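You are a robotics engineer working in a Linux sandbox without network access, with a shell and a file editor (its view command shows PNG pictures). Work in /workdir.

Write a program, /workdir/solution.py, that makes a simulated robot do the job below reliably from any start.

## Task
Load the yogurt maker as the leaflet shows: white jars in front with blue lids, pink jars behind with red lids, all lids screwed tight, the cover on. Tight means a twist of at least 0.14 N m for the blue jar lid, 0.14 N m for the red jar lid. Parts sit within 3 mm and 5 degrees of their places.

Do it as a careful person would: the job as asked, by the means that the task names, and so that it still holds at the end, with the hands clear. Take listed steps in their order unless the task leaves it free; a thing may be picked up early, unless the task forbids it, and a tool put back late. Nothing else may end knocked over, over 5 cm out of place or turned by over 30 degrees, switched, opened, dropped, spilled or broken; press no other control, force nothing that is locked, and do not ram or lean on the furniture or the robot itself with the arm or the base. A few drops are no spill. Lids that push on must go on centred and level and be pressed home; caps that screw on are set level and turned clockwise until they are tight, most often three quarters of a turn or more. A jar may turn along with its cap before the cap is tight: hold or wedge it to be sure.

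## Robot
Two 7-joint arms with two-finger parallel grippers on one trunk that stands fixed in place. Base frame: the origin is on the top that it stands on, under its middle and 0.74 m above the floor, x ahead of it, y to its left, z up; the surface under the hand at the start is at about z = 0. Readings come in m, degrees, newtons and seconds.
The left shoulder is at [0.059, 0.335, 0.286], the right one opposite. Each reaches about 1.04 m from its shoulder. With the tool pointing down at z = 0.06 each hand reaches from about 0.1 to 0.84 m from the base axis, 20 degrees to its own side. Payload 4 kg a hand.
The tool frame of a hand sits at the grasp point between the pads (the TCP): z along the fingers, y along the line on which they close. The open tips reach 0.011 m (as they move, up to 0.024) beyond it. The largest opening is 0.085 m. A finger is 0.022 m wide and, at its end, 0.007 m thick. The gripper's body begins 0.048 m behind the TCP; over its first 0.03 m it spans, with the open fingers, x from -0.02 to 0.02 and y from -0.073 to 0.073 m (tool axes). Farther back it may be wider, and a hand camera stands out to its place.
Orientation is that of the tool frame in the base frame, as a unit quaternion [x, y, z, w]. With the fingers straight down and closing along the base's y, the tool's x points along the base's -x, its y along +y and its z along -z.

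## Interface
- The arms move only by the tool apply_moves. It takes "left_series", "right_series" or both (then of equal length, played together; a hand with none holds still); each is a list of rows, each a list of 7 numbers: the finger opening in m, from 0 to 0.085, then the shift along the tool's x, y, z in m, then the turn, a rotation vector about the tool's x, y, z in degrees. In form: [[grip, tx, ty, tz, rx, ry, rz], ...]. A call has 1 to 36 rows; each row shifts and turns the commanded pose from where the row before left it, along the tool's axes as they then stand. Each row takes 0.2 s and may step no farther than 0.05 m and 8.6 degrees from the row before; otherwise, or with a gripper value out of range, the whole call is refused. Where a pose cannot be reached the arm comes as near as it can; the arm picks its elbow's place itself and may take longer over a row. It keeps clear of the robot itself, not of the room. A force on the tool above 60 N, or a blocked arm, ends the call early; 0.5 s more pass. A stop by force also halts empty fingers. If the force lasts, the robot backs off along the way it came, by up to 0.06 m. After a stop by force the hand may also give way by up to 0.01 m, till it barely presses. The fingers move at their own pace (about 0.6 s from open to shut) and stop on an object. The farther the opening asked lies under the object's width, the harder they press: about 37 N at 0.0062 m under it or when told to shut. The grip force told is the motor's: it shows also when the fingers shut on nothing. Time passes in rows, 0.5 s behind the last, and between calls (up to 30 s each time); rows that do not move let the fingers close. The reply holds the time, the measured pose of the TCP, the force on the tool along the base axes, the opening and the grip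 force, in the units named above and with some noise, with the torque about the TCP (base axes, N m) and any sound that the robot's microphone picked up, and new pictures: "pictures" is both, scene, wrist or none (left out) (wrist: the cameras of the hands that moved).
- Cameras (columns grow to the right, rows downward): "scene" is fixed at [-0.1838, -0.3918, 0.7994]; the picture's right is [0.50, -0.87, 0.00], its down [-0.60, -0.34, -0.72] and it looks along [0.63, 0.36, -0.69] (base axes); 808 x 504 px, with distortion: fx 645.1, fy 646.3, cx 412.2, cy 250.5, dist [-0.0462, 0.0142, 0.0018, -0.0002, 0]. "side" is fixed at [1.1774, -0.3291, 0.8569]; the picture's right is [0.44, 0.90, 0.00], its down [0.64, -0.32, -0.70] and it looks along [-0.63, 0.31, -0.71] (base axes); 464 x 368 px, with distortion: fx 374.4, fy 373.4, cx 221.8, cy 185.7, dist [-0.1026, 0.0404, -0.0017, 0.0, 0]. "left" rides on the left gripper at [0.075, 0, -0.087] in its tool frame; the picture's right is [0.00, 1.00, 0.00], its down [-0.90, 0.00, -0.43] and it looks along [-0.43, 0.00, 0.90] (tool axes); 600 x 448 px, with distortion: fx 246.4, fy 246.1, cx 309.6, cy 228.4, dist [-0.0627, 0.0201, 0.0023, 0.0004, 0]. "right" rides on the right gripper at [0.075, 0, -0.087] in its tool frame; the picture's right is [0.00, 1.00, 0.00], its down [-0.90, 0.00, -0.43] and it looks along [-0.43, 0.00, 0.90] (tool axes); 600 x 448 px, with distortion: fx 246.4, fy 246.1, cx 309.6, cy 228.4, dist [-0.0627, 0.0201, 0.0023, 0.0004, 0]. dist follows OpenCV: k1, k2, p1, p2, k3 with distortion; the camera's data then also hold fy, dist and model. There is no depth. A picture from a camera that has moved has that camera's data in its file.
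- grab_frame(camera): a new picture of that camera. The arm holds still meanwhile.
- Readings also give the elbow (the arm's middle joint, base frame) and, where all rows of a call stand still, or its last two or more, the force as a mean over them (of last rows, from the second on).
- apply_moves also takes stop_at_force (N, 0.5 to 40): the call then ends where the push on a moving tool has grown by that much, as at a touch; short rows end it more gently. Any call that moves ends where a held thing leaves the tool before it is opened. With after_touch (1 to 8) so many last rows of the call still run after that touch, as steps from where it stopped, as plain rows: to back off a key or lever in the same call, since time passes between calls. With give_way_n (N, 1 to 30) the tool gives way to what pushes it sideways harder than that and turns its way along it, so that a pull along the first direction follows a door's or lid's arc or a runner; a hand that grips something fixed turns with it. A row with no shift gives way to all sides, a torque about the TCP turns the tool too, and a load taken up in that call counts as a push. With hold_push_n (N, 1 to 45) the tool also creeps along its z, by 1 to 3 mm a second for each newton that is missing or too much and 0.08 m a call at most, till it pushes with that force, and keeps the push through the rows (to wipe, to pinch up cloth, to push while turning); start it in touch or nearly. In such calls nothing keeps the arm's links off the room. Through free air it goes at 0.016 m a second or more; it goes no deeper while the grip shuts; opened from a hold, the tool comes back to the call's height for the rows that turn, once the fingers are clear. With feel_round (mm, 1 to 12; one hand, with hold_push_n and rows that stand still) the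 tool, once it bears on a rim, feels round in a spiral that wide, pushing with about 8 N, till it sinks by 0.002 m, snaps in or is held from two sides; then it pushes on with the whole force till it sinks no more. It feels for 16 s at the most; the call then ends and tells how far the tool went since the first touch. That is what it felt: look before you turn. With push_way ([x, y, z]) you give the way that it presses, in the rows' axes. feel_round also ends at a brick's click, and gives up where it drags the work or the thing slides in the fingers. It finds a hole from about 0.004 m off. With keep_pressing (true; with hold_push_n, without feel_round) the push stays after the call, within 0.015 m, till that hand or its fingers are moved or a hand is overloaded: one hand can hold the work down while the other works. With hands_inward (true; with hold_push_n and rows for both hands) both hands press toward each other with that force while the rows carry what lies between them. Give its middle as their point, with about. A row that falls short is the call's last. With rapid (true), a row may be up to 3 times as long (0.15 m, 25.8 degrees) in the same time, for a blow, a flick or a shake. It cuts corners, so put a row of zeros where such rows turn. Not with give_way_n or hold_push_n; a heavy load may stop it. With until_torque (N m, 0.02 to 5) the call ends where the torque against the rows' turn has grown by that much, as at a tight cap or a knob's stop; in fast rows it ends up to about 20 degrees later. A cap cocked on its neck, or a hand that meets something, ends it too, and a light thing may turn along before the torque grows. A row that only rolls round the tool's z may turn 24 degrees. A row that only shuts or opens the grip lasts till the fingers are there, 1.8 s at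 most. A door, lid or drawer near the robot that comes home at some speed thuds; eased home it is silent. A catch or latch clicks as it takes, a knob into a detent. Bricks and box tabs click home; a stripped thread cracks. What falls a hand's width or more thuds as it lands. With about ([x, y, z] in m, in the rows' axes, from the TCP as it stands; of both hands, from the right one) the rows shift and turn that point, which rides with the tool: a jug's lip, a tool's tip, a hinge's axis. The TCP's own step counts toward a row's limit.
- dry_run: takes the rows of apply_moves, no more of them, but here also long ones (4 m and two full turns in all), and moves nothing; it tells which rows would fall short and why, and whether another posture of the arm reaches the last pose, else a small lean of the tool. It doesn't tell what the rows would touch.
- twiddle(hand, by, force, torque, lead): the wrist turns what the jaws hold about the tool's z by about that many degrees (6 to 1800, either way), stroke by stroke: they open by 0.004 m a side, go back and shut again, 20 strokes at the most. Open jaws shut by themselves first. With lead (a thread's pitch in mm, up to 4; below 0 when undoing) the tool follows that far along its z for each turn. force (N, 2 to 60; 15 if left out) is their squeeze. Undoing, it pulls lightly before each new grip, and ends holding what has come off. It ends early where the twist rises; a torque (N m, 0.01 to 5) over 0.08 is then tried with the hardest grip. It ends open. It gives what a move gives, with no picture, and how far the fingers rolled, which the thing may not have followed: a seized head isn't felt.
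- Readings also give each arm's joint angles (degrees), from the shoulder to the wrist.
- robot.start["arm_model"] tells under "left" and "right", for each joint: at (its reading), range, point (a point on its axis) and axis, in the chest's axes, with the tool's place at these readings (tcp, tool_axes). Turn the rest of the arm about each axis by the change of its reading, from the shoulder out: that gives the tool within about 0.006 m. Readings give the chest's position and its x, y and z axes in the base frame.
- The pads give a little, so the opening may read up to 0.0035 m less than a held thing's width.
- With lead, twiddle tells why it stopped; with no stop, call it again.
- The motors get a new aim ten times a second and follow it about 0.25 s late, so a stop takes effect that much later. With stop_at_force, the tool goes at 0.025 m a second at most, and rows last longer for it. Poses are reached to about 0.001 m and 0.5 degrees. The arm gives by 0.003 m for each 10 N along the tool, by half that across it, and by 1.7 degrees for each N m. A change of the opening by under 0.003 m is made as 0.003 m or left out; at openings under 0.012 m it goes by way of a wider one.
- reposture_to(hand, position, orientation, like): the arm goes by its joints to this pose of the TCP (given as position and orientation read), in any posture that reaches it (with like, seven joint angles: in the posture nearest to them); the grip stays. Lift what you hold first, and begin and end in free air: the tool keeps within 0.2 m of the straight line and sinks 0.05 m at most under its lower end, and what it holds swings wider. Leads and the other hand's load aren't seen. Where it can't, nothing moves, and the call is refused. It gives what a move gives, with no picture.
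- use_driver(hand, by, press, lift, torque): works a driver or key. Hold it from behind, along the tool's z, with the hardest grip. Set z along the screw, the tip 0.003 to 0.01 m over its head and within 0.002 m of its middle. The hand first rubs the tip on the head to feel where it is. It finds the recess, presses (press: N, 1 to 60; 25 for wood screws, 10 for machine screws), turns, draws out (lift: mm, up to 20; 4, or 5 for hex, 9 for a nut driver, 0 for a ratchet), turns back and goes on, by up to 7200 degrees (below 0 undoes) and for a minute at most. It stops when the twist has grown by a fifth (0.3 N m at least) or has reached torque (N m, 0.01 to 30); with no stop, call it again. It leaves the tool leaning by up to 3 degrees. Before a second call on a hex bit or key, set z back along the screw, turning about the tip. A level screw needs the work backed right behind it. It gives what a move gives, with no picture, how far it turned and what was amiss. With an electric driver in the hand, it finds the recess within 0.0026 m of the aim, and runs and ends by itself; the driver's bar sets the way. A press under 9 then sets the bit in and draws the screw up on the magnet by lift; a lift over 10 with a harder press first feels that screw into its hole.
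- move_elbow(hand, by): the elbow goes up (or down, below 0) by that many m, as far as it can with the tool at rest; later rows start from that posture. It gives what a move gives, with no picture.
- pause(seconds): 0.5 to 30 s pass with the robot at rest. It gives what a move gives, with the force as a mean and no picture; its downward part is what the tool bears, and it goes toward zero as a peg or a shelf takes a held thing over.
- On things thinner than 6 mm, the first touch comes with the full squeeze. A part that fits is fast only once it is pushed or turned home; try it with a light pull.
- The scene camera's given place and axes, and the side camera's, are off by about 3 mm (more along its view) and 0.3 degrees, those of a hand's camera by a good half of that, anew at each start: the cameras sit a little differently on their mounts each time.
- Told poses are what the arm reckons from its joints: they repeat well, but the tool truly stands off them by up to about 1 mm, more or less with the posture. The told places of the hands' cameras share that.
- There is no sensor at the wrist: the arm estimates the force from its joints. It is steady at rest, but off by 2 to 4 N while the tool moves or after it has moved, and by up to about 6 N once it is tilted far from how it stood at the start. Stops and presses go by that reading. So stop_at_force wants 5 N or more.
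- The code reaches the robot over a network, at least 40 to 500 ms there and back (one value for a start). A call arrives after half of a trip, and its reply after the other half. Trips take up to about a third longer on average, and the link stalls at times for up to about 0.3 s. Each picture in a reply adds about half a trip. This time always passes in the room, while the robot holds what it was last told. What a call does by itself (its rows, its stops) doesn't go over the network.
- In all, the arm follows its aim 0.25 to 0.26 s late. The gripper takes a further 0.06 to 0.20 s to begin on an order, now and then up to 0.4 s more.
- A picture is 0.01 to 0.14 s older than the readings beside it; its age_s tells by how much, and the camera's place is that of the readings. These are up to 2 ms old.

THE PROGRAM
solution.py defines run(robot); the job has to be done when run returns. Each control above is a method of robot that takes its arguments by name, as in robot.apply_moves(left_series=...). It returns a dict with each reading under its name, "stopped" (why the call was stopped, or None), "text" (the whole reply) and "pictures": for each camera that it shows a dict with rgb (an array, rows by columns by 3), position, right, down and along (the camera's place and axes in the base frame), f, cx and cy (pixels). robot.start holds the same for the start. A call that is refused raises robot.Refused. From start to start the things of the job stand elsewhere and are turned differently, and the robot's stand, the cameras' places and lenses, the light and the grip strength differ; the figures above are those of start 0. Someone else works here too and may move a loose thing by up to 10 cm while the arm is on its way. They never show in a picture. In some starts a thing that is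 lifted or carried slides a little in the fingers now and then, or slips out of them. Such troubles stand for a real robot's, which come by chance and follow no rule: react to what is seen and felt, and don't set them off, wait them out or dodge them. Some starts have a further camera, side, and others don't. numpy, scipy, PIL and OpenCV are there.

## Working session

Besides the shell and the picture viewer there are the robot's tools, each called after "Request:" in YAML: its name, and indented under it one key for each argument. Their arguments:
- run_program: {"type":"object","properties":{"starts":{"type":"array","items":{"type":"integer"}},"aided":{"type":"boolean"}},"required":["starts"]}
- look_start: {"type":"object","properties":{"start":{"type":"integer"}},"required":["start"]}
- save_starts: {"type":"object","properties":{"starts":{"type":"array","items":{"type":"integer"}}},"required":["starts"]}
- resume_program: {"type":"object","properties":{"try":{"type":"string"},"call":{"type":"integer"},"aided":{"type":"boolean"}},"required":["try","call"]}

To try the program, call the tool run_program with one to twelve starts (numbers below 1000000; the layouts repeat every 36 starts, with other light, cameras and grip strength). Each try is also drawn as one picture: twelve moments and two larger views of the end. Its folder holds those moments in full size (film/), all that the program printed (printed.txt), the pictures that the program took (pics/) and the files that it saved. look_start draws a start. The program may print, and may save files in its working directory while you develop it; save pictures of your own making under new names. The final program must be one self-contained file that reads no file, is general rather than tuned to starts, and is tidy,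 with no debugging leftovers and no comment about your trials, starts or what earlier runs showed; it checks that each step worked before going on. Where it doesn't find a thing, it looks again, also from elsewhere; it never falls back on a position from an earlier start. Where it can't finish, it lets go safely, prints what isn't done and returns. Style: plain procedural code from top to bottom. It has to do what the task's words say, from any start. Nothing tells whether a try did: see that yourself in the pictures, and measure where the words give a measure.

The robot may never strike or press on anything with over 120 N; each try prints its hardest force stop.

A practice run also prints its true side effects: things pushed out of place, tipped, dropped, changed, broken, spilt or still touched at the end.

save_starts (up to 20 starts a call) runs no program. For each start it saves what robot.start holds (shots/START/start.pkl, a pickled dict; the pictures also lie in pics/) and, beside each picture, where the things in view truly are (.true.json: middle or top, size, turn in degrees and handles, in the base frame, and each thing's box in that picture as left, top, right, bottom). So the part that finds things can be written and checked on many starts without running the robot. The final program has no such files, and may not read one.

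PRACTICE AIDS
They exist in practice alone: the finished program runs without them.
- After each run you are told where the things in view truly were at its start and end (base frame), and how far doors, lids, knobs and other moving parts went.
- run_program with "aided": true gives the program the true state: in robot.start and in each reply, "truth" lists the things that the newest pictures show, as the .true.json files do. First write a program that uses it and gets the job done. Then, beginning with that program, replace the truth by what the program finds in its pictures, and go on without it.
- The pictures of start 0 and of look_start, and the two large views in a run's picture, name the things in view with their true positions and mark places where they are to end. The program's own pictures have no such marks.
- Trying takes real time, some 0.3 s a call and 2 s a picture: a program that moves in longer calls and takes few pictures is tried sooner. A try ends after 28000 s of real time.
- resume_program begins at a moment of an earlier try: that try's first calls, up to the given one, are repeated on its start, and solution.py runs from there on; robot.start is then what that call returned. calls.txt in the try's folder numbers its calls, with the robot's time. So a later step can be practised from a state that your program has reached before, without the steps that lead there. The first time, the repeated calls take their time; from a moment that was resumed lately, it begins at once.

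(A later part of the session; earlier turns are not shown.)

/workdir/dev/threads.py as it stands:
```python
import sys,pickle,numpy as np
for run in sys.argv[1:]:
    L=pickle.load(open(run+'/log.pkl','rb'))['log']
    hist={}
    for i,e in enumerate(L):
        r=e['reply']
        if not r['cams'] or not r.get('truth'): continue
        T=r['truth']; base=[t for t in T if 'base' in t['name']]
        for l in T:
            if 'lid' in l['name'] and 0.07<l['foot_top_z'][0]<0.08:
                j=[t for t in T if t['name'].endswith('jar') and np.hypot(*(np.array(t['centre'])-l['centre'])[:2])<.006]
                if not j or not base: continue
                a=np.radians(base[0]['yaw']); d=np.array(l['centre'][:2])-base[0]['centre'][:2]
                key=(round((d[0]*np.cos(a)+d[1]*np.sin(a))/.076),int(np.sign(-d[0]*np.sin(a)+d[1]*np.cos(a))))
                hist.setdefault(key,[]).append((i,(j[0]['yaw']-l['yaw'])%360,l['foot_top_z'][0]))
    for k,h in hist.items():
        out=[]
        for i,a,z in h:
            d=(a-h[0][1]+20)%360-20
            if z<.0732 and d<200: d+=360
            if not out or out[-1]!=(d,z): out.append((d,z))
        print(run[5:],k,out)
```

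View /workdir/dev/a.png

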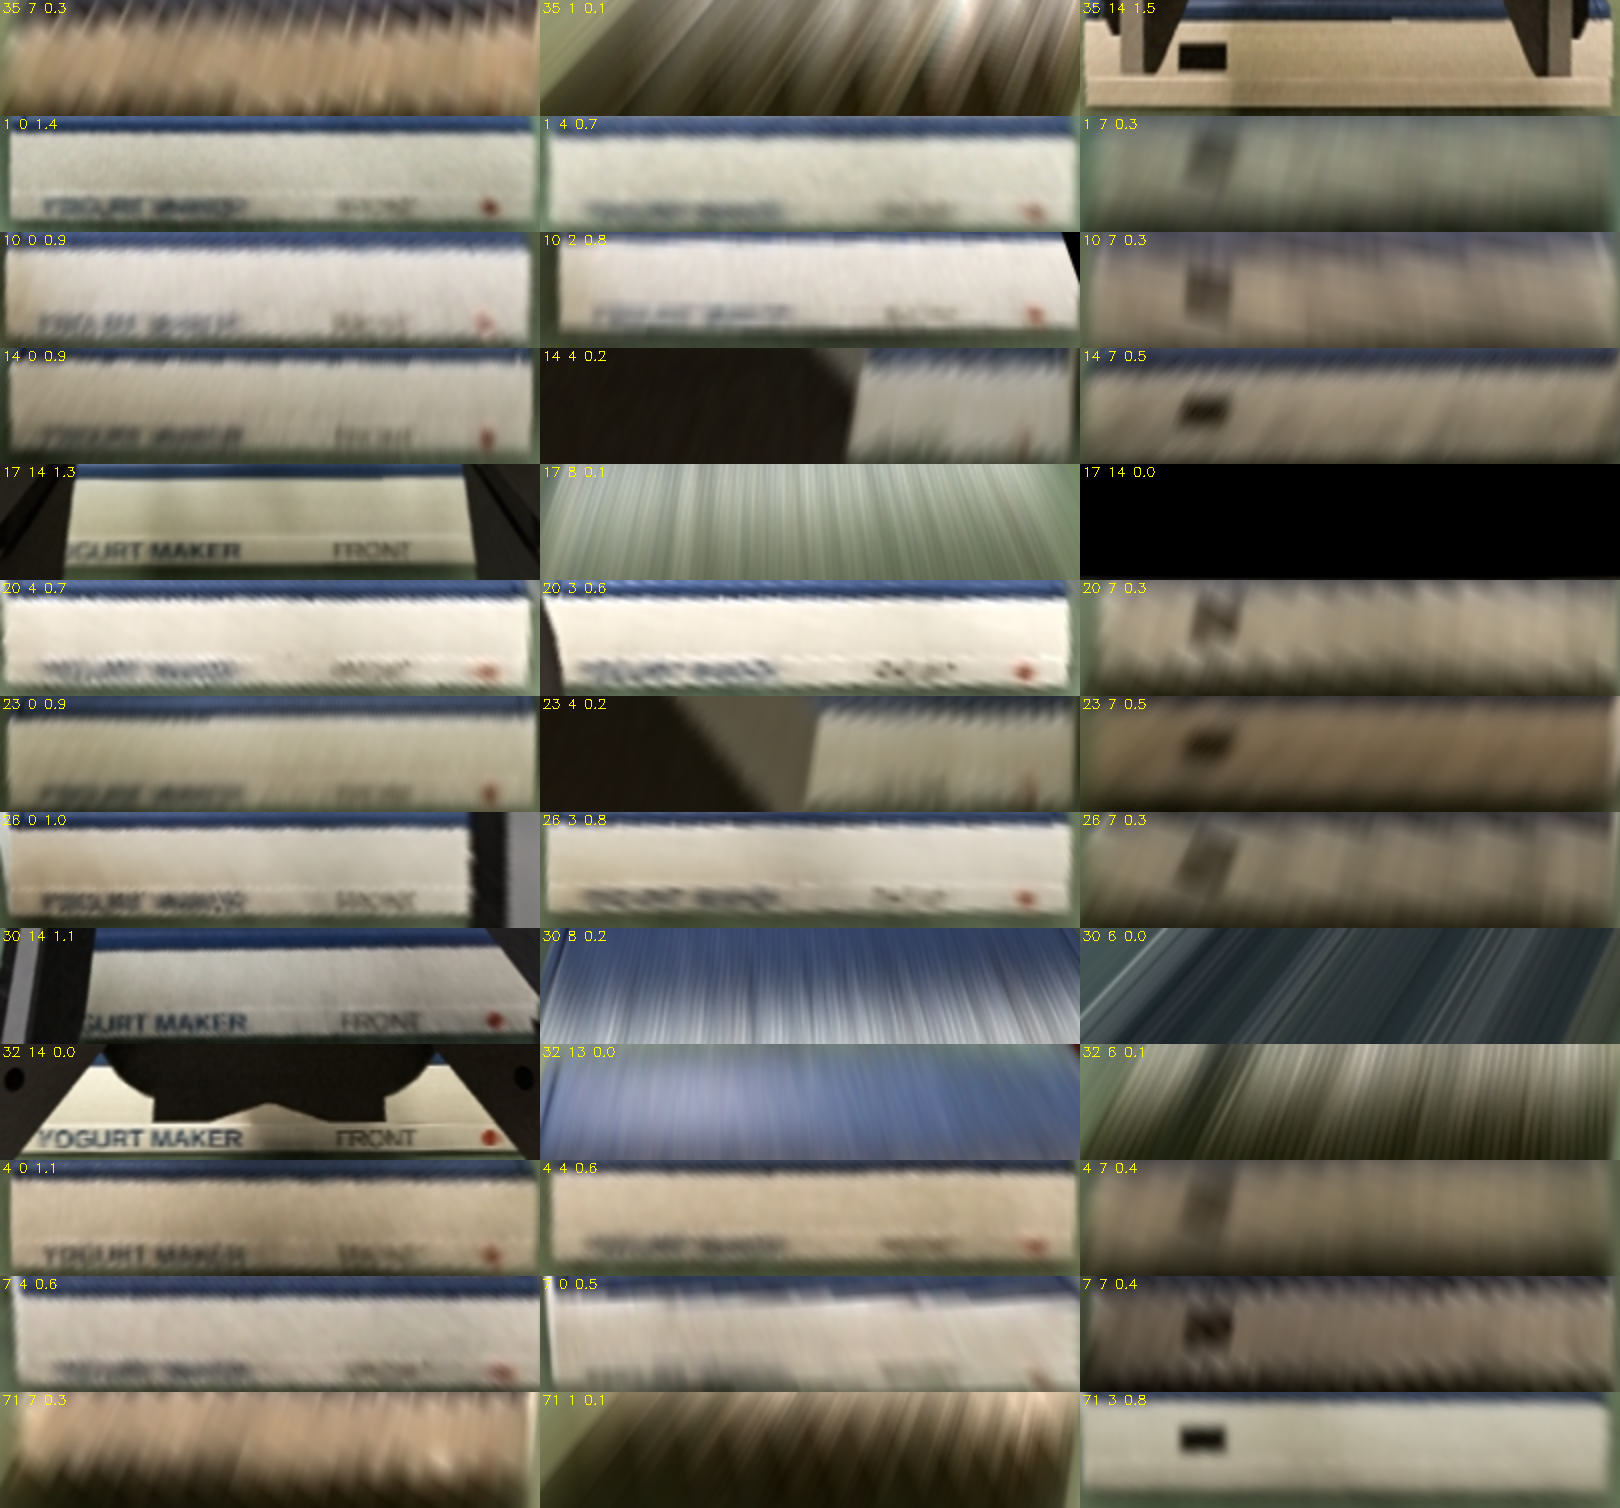

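```bash
cd /workdir && cat dev/twist.py; python3 dev/threads.py runs/015_start2 runs/015_start29 runs/015_start35 | head -20; for r in 016_start0 017_start29 018_start29 019_start29; do echo == $r; cut -c1-220 runs/$r/printed.txt | head -40; done
```

```text
import sys,pickle,numpy as np
for run in sys.argv[1:]:
    L=pickle.load(open(run+'/log.pkl','rb'))['log']
    last=None; cur=None; out=[]
    for i,e in enumerate(L):
        r=e['reply'];k=e['args']
        if 'hold_push_n' in k:
            h='left' if 'left_series' in k else 'right'
            cur=(h,np.array(r[h+'_position']),sum(x[6] for x in k[h+'_series']),r[h+'_torque'][2],r[h+'_wrist_force'][2],r[h+'_grip_width'],bool(r['stopped']))
        if r['cams'] and r.get('truth'):
            T=r['truth']
            if cur and last:
                def near(T,n): return min([t for t in T if n(t['name'])],key=lambda t:np.hypot(*(np.array(t['centre'])-cur[1])[:2]))
                l0,l1=[near(x,lambda s:'lid' in s) for x in(last,T)]; j0,j1=[near(x,lambda s:s.endswith('jar')) for x in(last,T)]
                print(run[9:],i,cur[0][0],'cmd %.0f'%cur[2],'lid %.0f jar %.0f'%((l0['yaw']-l1['yaw']+10)%360-10,(j0['yaw']-j1['yaw']+10)%360-10),'z',l1['foot_top_z'][0],'T',cur[3],'F',cur[4],'w',cur[5],'STOP'*cur[6])
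                cur=None
            last=T
015_start2 (1, 1) [(0.0, 0.077), (300.0, 0.074), (451.0, 0.072), (450.0, 0.072)]
015_start2 (0, 1) [(0.0, 0.077), (299.0, 0.074), (450.0, 0.072)]
015_start2 (-1, 1) [(0.0, 0.077), (299.0, 0.074), (451.0, 0.072)]
015_start2 (1, -1) [(0.0, 0.077), (300.0, 0.074), (451.0, 0.072)]
015_start2 (0, -1) [(0.0, 0.077), (299.0, 0.074), (449.0, 0.072), (450.0, 0.072)]
015_start2 (-1, -1) [(0.0, 0.077), (298.0, 0.074), (450.0, 0.072)]
015_start29 (1, 1) [(0.0, 0.077), (298.0, 0.074), (449.0, 0.072), (450.0, 0.072)]
015_start29 (0, 1) [(0.0, 0.077), (299.0, 0.074), (449.0, 0.072)]
015_start29 (-1, 1) [(0.0, 0.077), (299.0, 0.074), (449.0, 0.072), (450.0, 0.072)]
015_start29 (1, -1) [(0.0, 0.077), (297.0, 0.074), (450.0, 0.072), (451.0, 0.072)]
015_start29 (0, -1) [(0.0, 0.077), (299.0, 0.074), (450.0, 0.072)]
015_start29 (-1, -1) [(0.0, 0.077), (298.0, 0.074), (449.0, 0.072), (450.0, 0.072)]
015_start35 (-1, 1) [(0.0, 0.077), (299.0, 0.074), (449.0, 0.072), (450.0, 0.072)]
015_start35 (0, 1) [(0.0, 0.077), (300.0, 0.074), (450.0, 0.072), (449.0, 0.072)]
015_start35 (1, 1) [(0.0, 0.077), (299.0, 0.074), (449.0, 0.072), (450.0, 0.072)]
015_start35 (-1, -1) [(0.0, 0.077), (298.0, 0.074), (449.0, 0.072), (450.0, 0.072)]
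015_start35 (0, -1) [(0.0, 0.077), (299.0, 0.074), (450.0, 0.072)]
015_start35 (1, -1) [(0.0, 0.077), (299.0, 0.074), (450.0, 0.072)]
== 016_start0
goal [ 450.6 -250.6  250.2] h 10.21 pi -0.33 ro -0.14 [28.8, 16.1, 22.7, 99.5, -6.8, 66.1, 6.1] t 9.5
zero [ 450.5 -250.6  250. ] h 10.21 pi -0.33 ro -0.14 [28.8, 16.1, 22.7, 99.5, -6.8, 66.1, 6.2] t 10.3
zero [ 450.5 -250.7  250.1] h 10.21 pi -0.33 ro -0.14 [28.8, 16.1, 22.7, 99.5, -6.8, 66.1, 6.2] t 11.1
zero [ 450.5 -250.6  250.1] h 10.33 pi -0.33 ro -0.15 [28.8, 16.1, 22.7, 99.5, -6.8, 66.1, 6.2] t 11.9
+1mm x [ 451.3 -249.8  250.2] h 10.33 pi -0.33 ro -0.15 [28.8, 16.2, 22.7, 99.3, -6.9, 66.2, 6.2] t 12.7
+1mm x [ 452.6 -250.3  250.2] h 10.21 pi -0.33 ro -0.14 [28.6, 16.4, 22.7, 99.1, -6.9, 66.3, 6.3] t 13.5
+1mm x [ 452.6 -250.2  250.2] h 10.33 pi -0.33 ro -0.15 [28.6, 16.4, 22.7, 99.1, -6.9, 66.2, 6.3] t 14.3
+1mm x [ 453.8 -249.6  250.2] h 10.33 pi -0.33 ro -0.15 [28.6, 16.5, 22.7, 98.9, -7.0, 66.3, 6.3] t 15.1
+1mm z [ 454.7 -249.4  248.8] h 10.33 pi -0.33 ro -0.15 [28.6, 16.7, 22.6, 98.9, -7.0, 66.2, 6.3] t 15.9
+1mm z [ 453.7 -249.5  248.4] h 10.21 pi -0.33 ro -0.14 [28.6, 16.7, 22.6, 99.1, -7.0, 66.0, 6.3] t 16.6
+1mm z [ 454.  -249.5  247.5] h 10.33 pi -0.33 ro -0.15 [28.6, 16.8, 22.6, 99.1, -7.1, 65.8, 6.3] t 17.4
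+1mm z [ 454.  -249.4  246.3] h 10.33 pi -0.33 ro -0.15 [28.6, 16.8, 22.6, 99.3, -7.1, 65.7, 6.4] t 18.2
+20mm z [ 454.1 -249.6  226.1] h 10.33 pi -0.46 ro -0.04 [28.1, 18.2, 22.2, 101.5, -7.7, 62.2, 7.0] t 19.0
-20mm z [ 454.1 -250.4  246.8] h 10.33 pi -0.22 ro -0.13 [28.2, 16.7, 22.3, 99.3, -7.0, 65.6, 6.4] t 19.8
+20mm z [ 454.3 -250.1  226. ] h 10.33 pi -0.45 ro -0.16 [27.8, 18.2, 21.9, 101.5, -7.6, 62.2, 7.0] t 20.6
-20mm z [ 454.  -249.8  246.6] h 10.33 pi -0.33 ro -0.15 [28.1, 16.7, 22.0, 99.3, -6.9, 65.6, 6.2] t 21.4
+20mm z [ 453.9 -249.9  225.9] h 10.21 pi -0.45 ro -0.15 [27.6, 18.1, 21.6, 101.6, -7.5, 62.1, 6.8] t 22.2
-20mm z [ 453.5 -250.1  246.4] h 10.33 pi -0.22 ro -0.13 [27.8, 16.6, 21.7, 99.4, -6.8, 65.5, 6.1] t 23.0
+5x4mm z [ 453.7 -249.8  226.2] h 10.33 pi -0.46 ro -0.04 [29.2, 18.2, 23.7, 101.6, -8.3, 62.2, 7.6] t 24.6
-5x4mm z + wait [ 454.1 -249.5  246.4] h 10.33 pi -0.33 ro -0.15 [29.5, 16.9, 23.8, 99.3, -7.5, 65.7, 6.8] t 27.0
+5x4mm z [ 454.3 -249.6  225.8] h 10.33 pi -0.33 ro -0.15 [29.0, 18.3, 23.4, 101.6, -8.2, 62.2, 7.5] t 28.6
-5x4mm z + wait [ 453.8 -249.7  246.3] h 10.33 pi -0.33 ro -0.15 [29.2, 16.8, 23.5, 99.3, -7.4, 65.7, 6.7] t 31.0
correct [ 450.  -250.4  250. ] h 9.76 pi 0.33 ro 0.14 [29.9, 15.7, 23.6, 100.2, -6.6, 65.2, 5.4] t 31.8
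correct [ 450.4 -250.   250.1] h 10.10 pi -0.11 ro -0.01 [29.5, 16.0, 23.5, 99.7, -6.9, 65.9, 6.1] t 32.8
correct [ 450.3 -250.   250.3] h 10.10 pi -0.11 ro -0.01 [29.6, 15.9, 23.5, 99.8, -6.9, 65.8, 6.1] t 33.5
correct [ 449.9 -249.8  249. ] h 10.10 pi -0.11 ro -0.01 [29.6, 16.0, 23.5, 99.9, -6.9, 65.6, 6.1] t 34.3
correct [ 449.9 -250.   250.5] h 9.64 pi 0.36 ro -0.20 [29.6, 15.6, 23.5, 100.2, -7.0, 65.3, 5.7] t 35.1
correct [ 450.  -250.   250.6] h 10.10 pi 0.07 ro 0.47 [30.0, 15.8, 23.5, 99.9, -6.3, 65.6, 5.4] t 35.9
fast roll [ 450.2 -250.1  250. ] h 150.34 pi -0.17 ro -0.19 [-36.1, 36.5, -78.0, 97.6, 36.9, 77.0, 101.5] t 38.4
slow roll [ 449.6 -250.3  249.9] h -102.02 pi 0.16 ro -0.02 [-1.2, 16.5, -16.4, 98.8, 5.2, 65.5, -118.7] t 46.2
fast roll [ 449.5 -249.5  250.4] h 150.45 pi 0.00 ro 0.00 [-36.4, 51.5, -96.7, 97.6, 51.0, 90.5, 86.6] t 50.7
slow roll [ 449.8 -250.   250.3] h 10.10 pi -0.36 ro 0.20 [-29.9, 26.8, -60.3, 97.5, 24.6, 70.6, -26.3] t 55.2
[12. 16. -0. 98. -0. 66. -2.] [0.216, -0.4301, 0.6639]
elbow [ 449.3 -249.6  250.2] h 10.21 pi -0.36 ro 0.20 [-7.3, 17.6, -24.8, 98.4, 8.1, 66.1, -9.5] t 57.3
time: 57.3
left_position: [0.431, 0.1598, 0.3526]
left_orientation: [0.0, 1.0, 0.0, 0.0]
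left_wrist_force: [0.1, 0.0, 0.0]
left_torque: [0.0, 0.01, 0.0]
left_grip_width: 0.0851
== 017_start29
0.036 30 Tz [0.17, 0.11, 0.33, 0.07, 0.17, 0.21, 0.08, 0.24, 0.1, 0.21, 0.2, 0.21, 0.09, 0.21, 0.2] mean 0.173 F 28.4 w 44.5..42.9 z 106.2 side 4.7 stops 0 t 274.6
    [('yogur', [0.345, -0.221, 0.027], -91.0), ('pink ', [0.383, -0.297, 0.051], -163.0), ('red j', [0.383, -0.297, 0.079], 85.0)]
0.036 22 Tz [0.1, 0.13, 0.14, 0.12, 0.19, 0.16, 0.16, 0.15, 0.21, 0.13, 0.15, 0.1, 0.1, 0.11, 0.09] mean 0.136 F 21.6 w 38.1..37.6 z 108.0 side 3.6 stops 0 t 304.8
    [('yogur', [0.345, -0.221, 0.027], -91.0), ('pink ', [0.383, -0.298, 0.051], -42.0), ('red j', [0.383, -0.298, 0.079], -155.0)]
0.028 30 Tz [0.08, -0.07, -0.03, 0.22, -0.02, 0.23, 0.1, 0.27, 0.13, 0.15, 0.05, 0.07, 0.13, -0.02, 0.04] mean 0.089 F 25.7 w 32.8..84.0 z 81.8 side 3.6 stops 0 t 342.8
    [('yogur', [0.345, -0.221, 0.027], -91.0), ('pink ', [0.382, -0.297, 0.051], 171.0), ('red j', [0.382, -0.297, 0.079], 58.0)]
0.028 38 Tz [0.11, 0.15, 0.2, 0.11, 0.23, 0.17, 0.21, 0.06, 0.04, 0.09, 0.24, 0.31, 0.24, 0.25, 0.15] mean 0.171 F 30.7 w 31.7..88.0 z 59.6 side 4.6 stops 0 t 377.0
    [('yogur', [0.345, -0.221, 0.027], -91.0), ('pink ', [0.383, -0.297, 0.051], -7.0), ('red j', [0.383, -0.297, 0.079], -120.0)]
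0.042 26 Tz [0.09, 0.11, 0.2, 0.05, 0.13, 0.15, 0.14, 0.16, -0.13, -0.09, 0.33, -0.1, 0.09, 0.28, 0.01] mean 0.095 F 25.7 w 38.1..46.4 z 106.1 side 4.2 stops 0 t 418.9
    [('yogur', [0.345, -0.221, 0.027], -91.0), ('pink ', [0.383, -0.297, 0.051], 119.0), ('red j', [0.383, -0.297, 0.079], 7.0)]
0.036 0 Tz [-0.03, -0.06, 0.03, 0.03, -0.16, -0.04, -0.05, -0.01, -0.04, -0.03, -0.07, -0.03, -0.05, 0.08, 0.1] mean -0.022 F -0.3 w 36.5..36.5 z 121.2 side 1.5 stops 0 t 446.1
    [('yogur', [0.345, -0.221, 0.027], -91.0), ('pink ', [0.383, -0.297, 0.051], 119.0), ('red j', [0.383, -0.297, 0.079], 7.0)]
== 018_start29
[('yogur', [0.345, -0.221], -91.0), ('pink ', [0.382, -0.297], 70.0), ('red j', [0.382, -0.297], -43.0)]
0.036 28 0 Tz [-0.11, 0.22, 0.09, -0.29, 0.1, 0.14] mean 0.025 F [27.9 28.  29.9 30.4 28.6 22.4] w [37.6 38.1 34.4 35.5 32.  40.3] sink [1.4 1.1 0.5 0.7 0.1 1.8] side 4.5 stops 0 touch [72.  71.8 71.8 71.8 71.8 71.8] t 2
    [('yogur', [0.345, -0.221], -91.0), ('pink ', [0.382, -0.297], -152.0), ('red j', [0.382, -0.297], 96.0)]
0.041 28 0 Tz [0.08, -0.03, 0.31, 0.04, 0.03, 0.08] mean 0.085 F [34.4 32.1 24.8 26.2 31.2 31.7] w [39.7 38.4 44.8 44.5 37.1 37.6] sink [0.7 0.5 1.5 1.7 0.2 0.4] side 5.8 stops 0 touch [72.1 72.2 71.8 71.9 72.  72.3] t 3
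    [('yogur', [0.345, -0.221], -91.0), ('pink ', [0.383, -0.297], 51.0), ('red j', [0.383, -0.297], -61.0)]
0.045 28 0 Tz [0.21, 0.03, 0.17, 0.13, 0.07, 0.2] mean 0.135 F [26.8 28.6 13.9 23.  25.6 23.6] w [48.8 41.3 59.5 41.3 40.8 50.4] sink [ 1.7 -0.1  4.9  0.1 -0.2  2. ] side 3.9 stops 0 touch [71.8 71.9 71.8 71.9 71.9 72. ]
    [('yogur', [0.345, -0.221], -91.0), ('pink ', [0.381, -0.297], 45.0), ('red j', [0.381, -0.297], -67.0)]
0.041 35 0 Tz [0.06, 0.03, 0.16, 0.2, 0.16, 0.24] mean 0.142 F [29.7 31.7 28.7 29.6 31.6 33.1] w [46.4 46.7 46.7 46.7 48.  45.6] sink [2.2 2.  2.4 2.5 2.2 1.6] side 5.9 stops 0 touch [72.  72.  72.  72.1 72.  71.7] t 433
    [('yogur', [0.345, -0.221], -91.0), ('pink ', [0.383, -0.297], 176.0), ('red j', [0.383, -0.297], 64.0)]
0.041 28 0.0015 Tz [-0.07, 0.16, 0.04, 0.1, 0.12, 0.03] mean 0.063 F [27.9 32.3 24.  31.9 34.4 33.7] w [40.8 40.  46.1 41.6 39.2 37.1] sink [0.8 0.5 1.6 0.9 0.6 0.2] side 6.5 stops 0 touch [71.9 71.9 71.9 72.  72.  72. ]
    [('yogur', [0.345, -0.221], -91.0), ('pink ', [0.383, -0.297], -50.0), ('red j', [0.383, -0.297], -163.0)]
0.036 22 0.0015 Tz [-0.04, -0.03, -0.14, 0.01, -0.03, -0.05] mean -0.047 F [ 6.3  4.2 15.3 15.4 18.7 18.6] w [37.1 37.6 42.4 38.4 38.4 38.7] sink [ 8.8 10.5  8.6  7.8  1.8  1.8] side 4.2 stops 0 touch [71.9 74.2 78.1 77.
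    [('yogur', [0.341, -0.201], -90.0)]
== 019_start29
stopped in row 4 (right hand): the held thing left the tool; the commanded pose is now the measured one time: 487.3
left_position: [0.3979, 0.3106, 0.4995]
left_orientation: [0.976, -0.033, 0.215, 0.008]
left_wrist_force: [0.2, 0.4, 1.0]
left_torque: [0.07, 0.2, 0.13]
left_grip_width: 0.0637
left_grip_force: 0.1
left_joint angles: [35.5, -15.1, 21.1, 88.0, 9.7, 81.5, -9.4]
left_elbow: [-0.024, 0.397, 0.693]
right_position: [0.3848, -0.2973, 0.1087]
right_orientation: [0.758, -0.652, 0.0, 0.0]
right_wrist_force: [0.1, -0.4, 4.2]
right_torque: [0.07, -0.13, -0.11]
right_grip_width: 0.0355
right_grip_force: 0.1
right_joint angles: [20.2, 21.3, 18.8, 125.5, -11.8, 34.9, -74.4]
right_elbow: [0.2071, -0.2819, 0.677]
right joints allow a turn about the tool's z of: [160.0, -340.0]
chest position: [0.0, 0.0001, 0.2858]
chest axes: [[1.0, 0.0, 0.0001], [0.0, 1.0, 0.0], [-0.0001, 0.0, 1.0]]
stopped in row 4 (right hand): the held thing left the tool; the commanded pose is now the measured one
```

```bash
cd /workdir && grep -h stroke runs/015_start{2,29,35}/printed.txt | cut -c1-130 | head -40; tail -45 runs/019_start29/solution.py | head -5; grep -n "^def run" -A45 runs/019_start29/solution.py | head -70
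```

```text
   stroke touch 0.0769 pressed 0.0716 turned 300 twist 0.080 [-7.0, -3.7, 29.5] [0.02, 0.65, -0.02] 0.04 None [21.2, 41.8, 10.2, 8
   stroke touch 0.0735 pressed 0.0698 turned 209 twist 0.170 [-2.9, -4.2, 28.3] [-0.23, 0.32, 0.05] 0.0403 None [6.7, 43.4, -14.8,
   stroke touch 0.0718 pressed 0.0690 turned 90 twist 0.220 [-6.7, -4.5, 29.0] [0.16, 0.54, 0.24] 0.0432 None [-10.9, 53.2, -51.3,
   stroke touch 0.0767 pressed 0.0712 turned 300 twist -0.090 [-6.1, -2.4, 32.2] [-0.03, 0.33, -0.1] 0.0418 None [26.1, 37.5, 5.8,
   stroke touch 0.0735 pressed 0.0692 turned 210 twist 0.200 [0.0, -5.3, 24.6] [0.04, 0.22, 0.04] 0.0418 None [1.7, 43.5, -35.1, 9
   stroke touch 0.0771 pressed 0.0717 turned 300 twist 0.020 [-2.9, 5.9, 28.6] [0.37, 0.47, -0.04] 0.0418 None [38.5, 48.0, -15.3,
   stroke touch 0.0737 pressed 0.0688 turned 210 twist 0.360 [-4.0, -2.6, 31.4] [0.23, 0.56, 0.11] 0.0432 None [51.1, 47.2, 9.4, 7
   stroke touch 0.0766 pressed 0.0719 turned 300 twist 0.050 [-7.4, -3.3, 29.5] [0.34, 0.61, -0.01] 0.0392 None [18.5, 35.7, 13.3,
   stroke touch 0.0734 pressed 0.0700 turned 210 twist 0.400 [-3.5, -7.2, 30.7] [0.02, 0.23, 0.35] 0.0389 None [-14.0, 42.4, -39.2
   stroke touch 0.0768 pressed 0.0732 turned 300 twist 0.190 [-6.6, -2.4, 31.0] [0.02, 0.18, 0.0] 0.0324 None [20.9, 30.9, 4.6, 10
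   stroke touch 0.0735 pressed 0.0691 turned 210 twist -0.010 [-2.3, -4.8, 27.7] [-0.27, 0.09, -0.18] 0.0432 None [1.2, 34.4, -24.
   stroke touch 0.0718 pressed 0.0699 turned 90 twist 0.440 [-1.9, -2.6, 28.2] [0.07, 0.15, 0.31] 0.0396 None [-17.3, 45.7, -57.0,
   stroke touch 0.0772 pressed 0.0709 turned 300 twist -0.100 [-3.2, 5.0, 29.0] [0.34, 0.12, -0.21] 0.0446 None [44.6, 49.9, -18.0
   stroke touch 0.0736 pressed 0.0696 turned 209 twist 0.090 [-5.2, -3.7, 24.9] [0.05, 0.13, -0.13] 0.0382 None [63.3, 49.1, 19.4,
   stroke touch 0.0721 pressed 0.0703 turned 90 twist 0.090 [-5.0, 2.1, 26.1] [0.61, 0.35, 0.03] 0.0403 None [74.6, 54.2, 45.6, 70
   stroke touch 0.0722 pressed 0.0705 turned 90 twist 0.190 [-10.1, 4.0, 30.7] [0.74, 0.16, 0.26] 0.04 None [78.4, 57.3, 55.4, 71.
   stroke touch 0.0770 pressed 0.0725 turned 300 twist 0.160 [-6.1, -0.8, 26.0] [0.25, 0.1, 0.04] 0.0365 None [7.2, 20.5, 2.4, 125
   stroke touch 0.0734 pressed 0.0705 turned 210 twist 0.080 [-3.8, -2.4, 30.0] [0.14, -0.05, -0.03] 0.0384 None [-26.0, 27.1, -41
   stroke touch 0.0718 pressed 0.0695 turned 90 twist 0.290 [-4.4, -2.7, 30.3] [0.15, 0.15, 0.18] 0.0419 None [-44.2, 56.8, -86.3,
   stroke touch 0.0769 pressed 0.0723 turned 300 twist 0.000 [-5.2, -0.7, 29.0] [-0.08, 0.3, -0.05] 0.0384 None [21.2, 22.3, 3.9, 
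   stroke touch 0.0736 pressed 0.0694 turned 210 twist 0.270 [-4.8, 0.4, 29.5] [-0.2, 0.05, 0.16] 0.0429 None [-11.2, 28.5, -39.9,
   stroke touch 0.0770 pressed 0.0722 turned 300 twist 0.090 [-4.7, 6.0, 28.8] [0.52, -0.06, 0.13] 0.0392 None [42.8, 49.0, -22.6,
   stroke touch 0.0739 pressed 0.0676 turned 210 twist 0.240 [-5.3, -0.4, 27.2] [0.14, 0.35, 0.32] 0.0448 None [58.1, 46.9, 7.2, 7
   stroke touch 0.0771 pressed 0.0735 turned 300 twist -0.010 [-3.3, 9.2, 30.3] [0.27, 0.21, -0.06] 0.0328 None [63.8, 62.0, -10.5
   stroke touch 0.0736 pressed 0.0674 turned 210 twist 0.200 [-7.8, -2.3, 27.3] [0.42, 0.03, 0.12] 0.0461 None [70.3, 61.5, 9.8, 4
   stroke touch 0.0772 pressed 0.0730 turned 300 twist -0.020 [-4.0, 7.5, 30.8] [0.52, 0.22, 0.08] 0.0355 None [54.4, 52.2, -21.4,
   stroke touch 0.0738 pressed 0.0641 turned 210 twist 0.170 [-3.0, 0.0, 21.9] [0.23, 0.22, 0.17] 0.0488 None [70.4, 51.0, 13.4, 6
   stroke touch 0.0721 pressed 0.0655 turned 90 twist 0.190 [-5.2, 4.4, 22.3] [-0.09, -0.07, 0.18] 0.0456 None [86.1, 57.3, 49.8, 
   stroke touch 0.0770 pressed 0.0714 turned 300 twist 0.030 [-4.2, -4.6, 28.8] [-0.1, 0.0, -0.02] 0.0416 None [38.6, 20.7, 4.0, 1
   stroke touch 0.0736 pressed 0.0690 turned 210 twist 0.360 [-2.2, -4.0, 30.9] [-0.21, -0.21, 0.26] 0.044 None [9.8, 25.5, -33.7,
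   stroke touch 0.0772 pressed 0.0724 turned 300 twist 0.140 [-10.5, 5.2, 30.0] [0.15, 0.2, -0.05] 0.036 None [22.3, 64.0, -1.5, 3
   stroke touch 0.0736 pressed 0.0712 turned 210 twist 0.140 [-5.9, -3.8, 32.0] [-0.11, 0.57, 0.04] 0.0344 None [25.9, 63.5, 10.7,
   stroke touch 0.0718 pressed 0.0706 turned 90 twist 0.220 [-5.3, -0.3, 26.5] [-0.22, 0.42, 0.02] 0.0356 None [32.4, 65.1, 35.1, 
   stroke touch 0.0772 pressed 0.0736 turned 300 twist -0.060 [-11.5, -9.3, 29.9] [-0.27, 0.44, 0.11] 0.0344 None [36.4, 62.2, 5.4
   stroke touch 0.0740 pressed 0.0685 turned 210 twist 0.320 [-0.5, -5.8, 28.1] [-0.13, 0.1, 0.24] 0.0376 None [30.6, 62.9, -13.6,
   stroke touch 0.0772 pressed 0.0736 turned 300 twist 0.100 [-11.6, -7.7, 28.5] [-0.14, 0.2, 0.13] 0.034 None [42.3, 51.7, 8.2, 6
   stroke touch 0.0741 pressed 0.0712 turned 210 twist 0.270 [-2.0, -5.8, 29.5] [-0.42, 0.18, 0.33] 0.0344 None [32.5, 52.8, -12.9
   stroke touch 0.0770 pressed 0.0731 turned 300 twist -0.070 [-11.2, 5.5, 27.6] [-0.04, 0.12, -0.12] 0.034 None [13.3, 58.3, -9.2
   stroke touch 0.0736 pressed 0.0722 turned 159 twist -0.110 [-2.8, 0.4, 3.8] [0.03, -0.06, -0.13] 0.0324 stopped in row 19 (left
   stroke touch 0.0718 pressed 0.0714 turned 89 twist 0.310 [-6.9, 3.0, 30.2] [-0.22, 0.75, 0.19] 0.034 None [31.4, 61.8, 42.4, 49
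    arch = np.minimum(1, 5 * np.minimum(shares, 1 - shares))
    for rise in (0.0, 0.03, 0.08, 0.16, 0.25):
        for curve in (1.0, 0.0, 2.5, -2.0):
            way = line.copy()
            way[:, :3] += np.c_[curve * bow.real, curve * bow.imag, rise * arch]
453:def run(robot):
454-    S.clear()
455-    hand = "right"
456-    r = robot.start
457-    print(r["stopped"], r["text"][:900])
```

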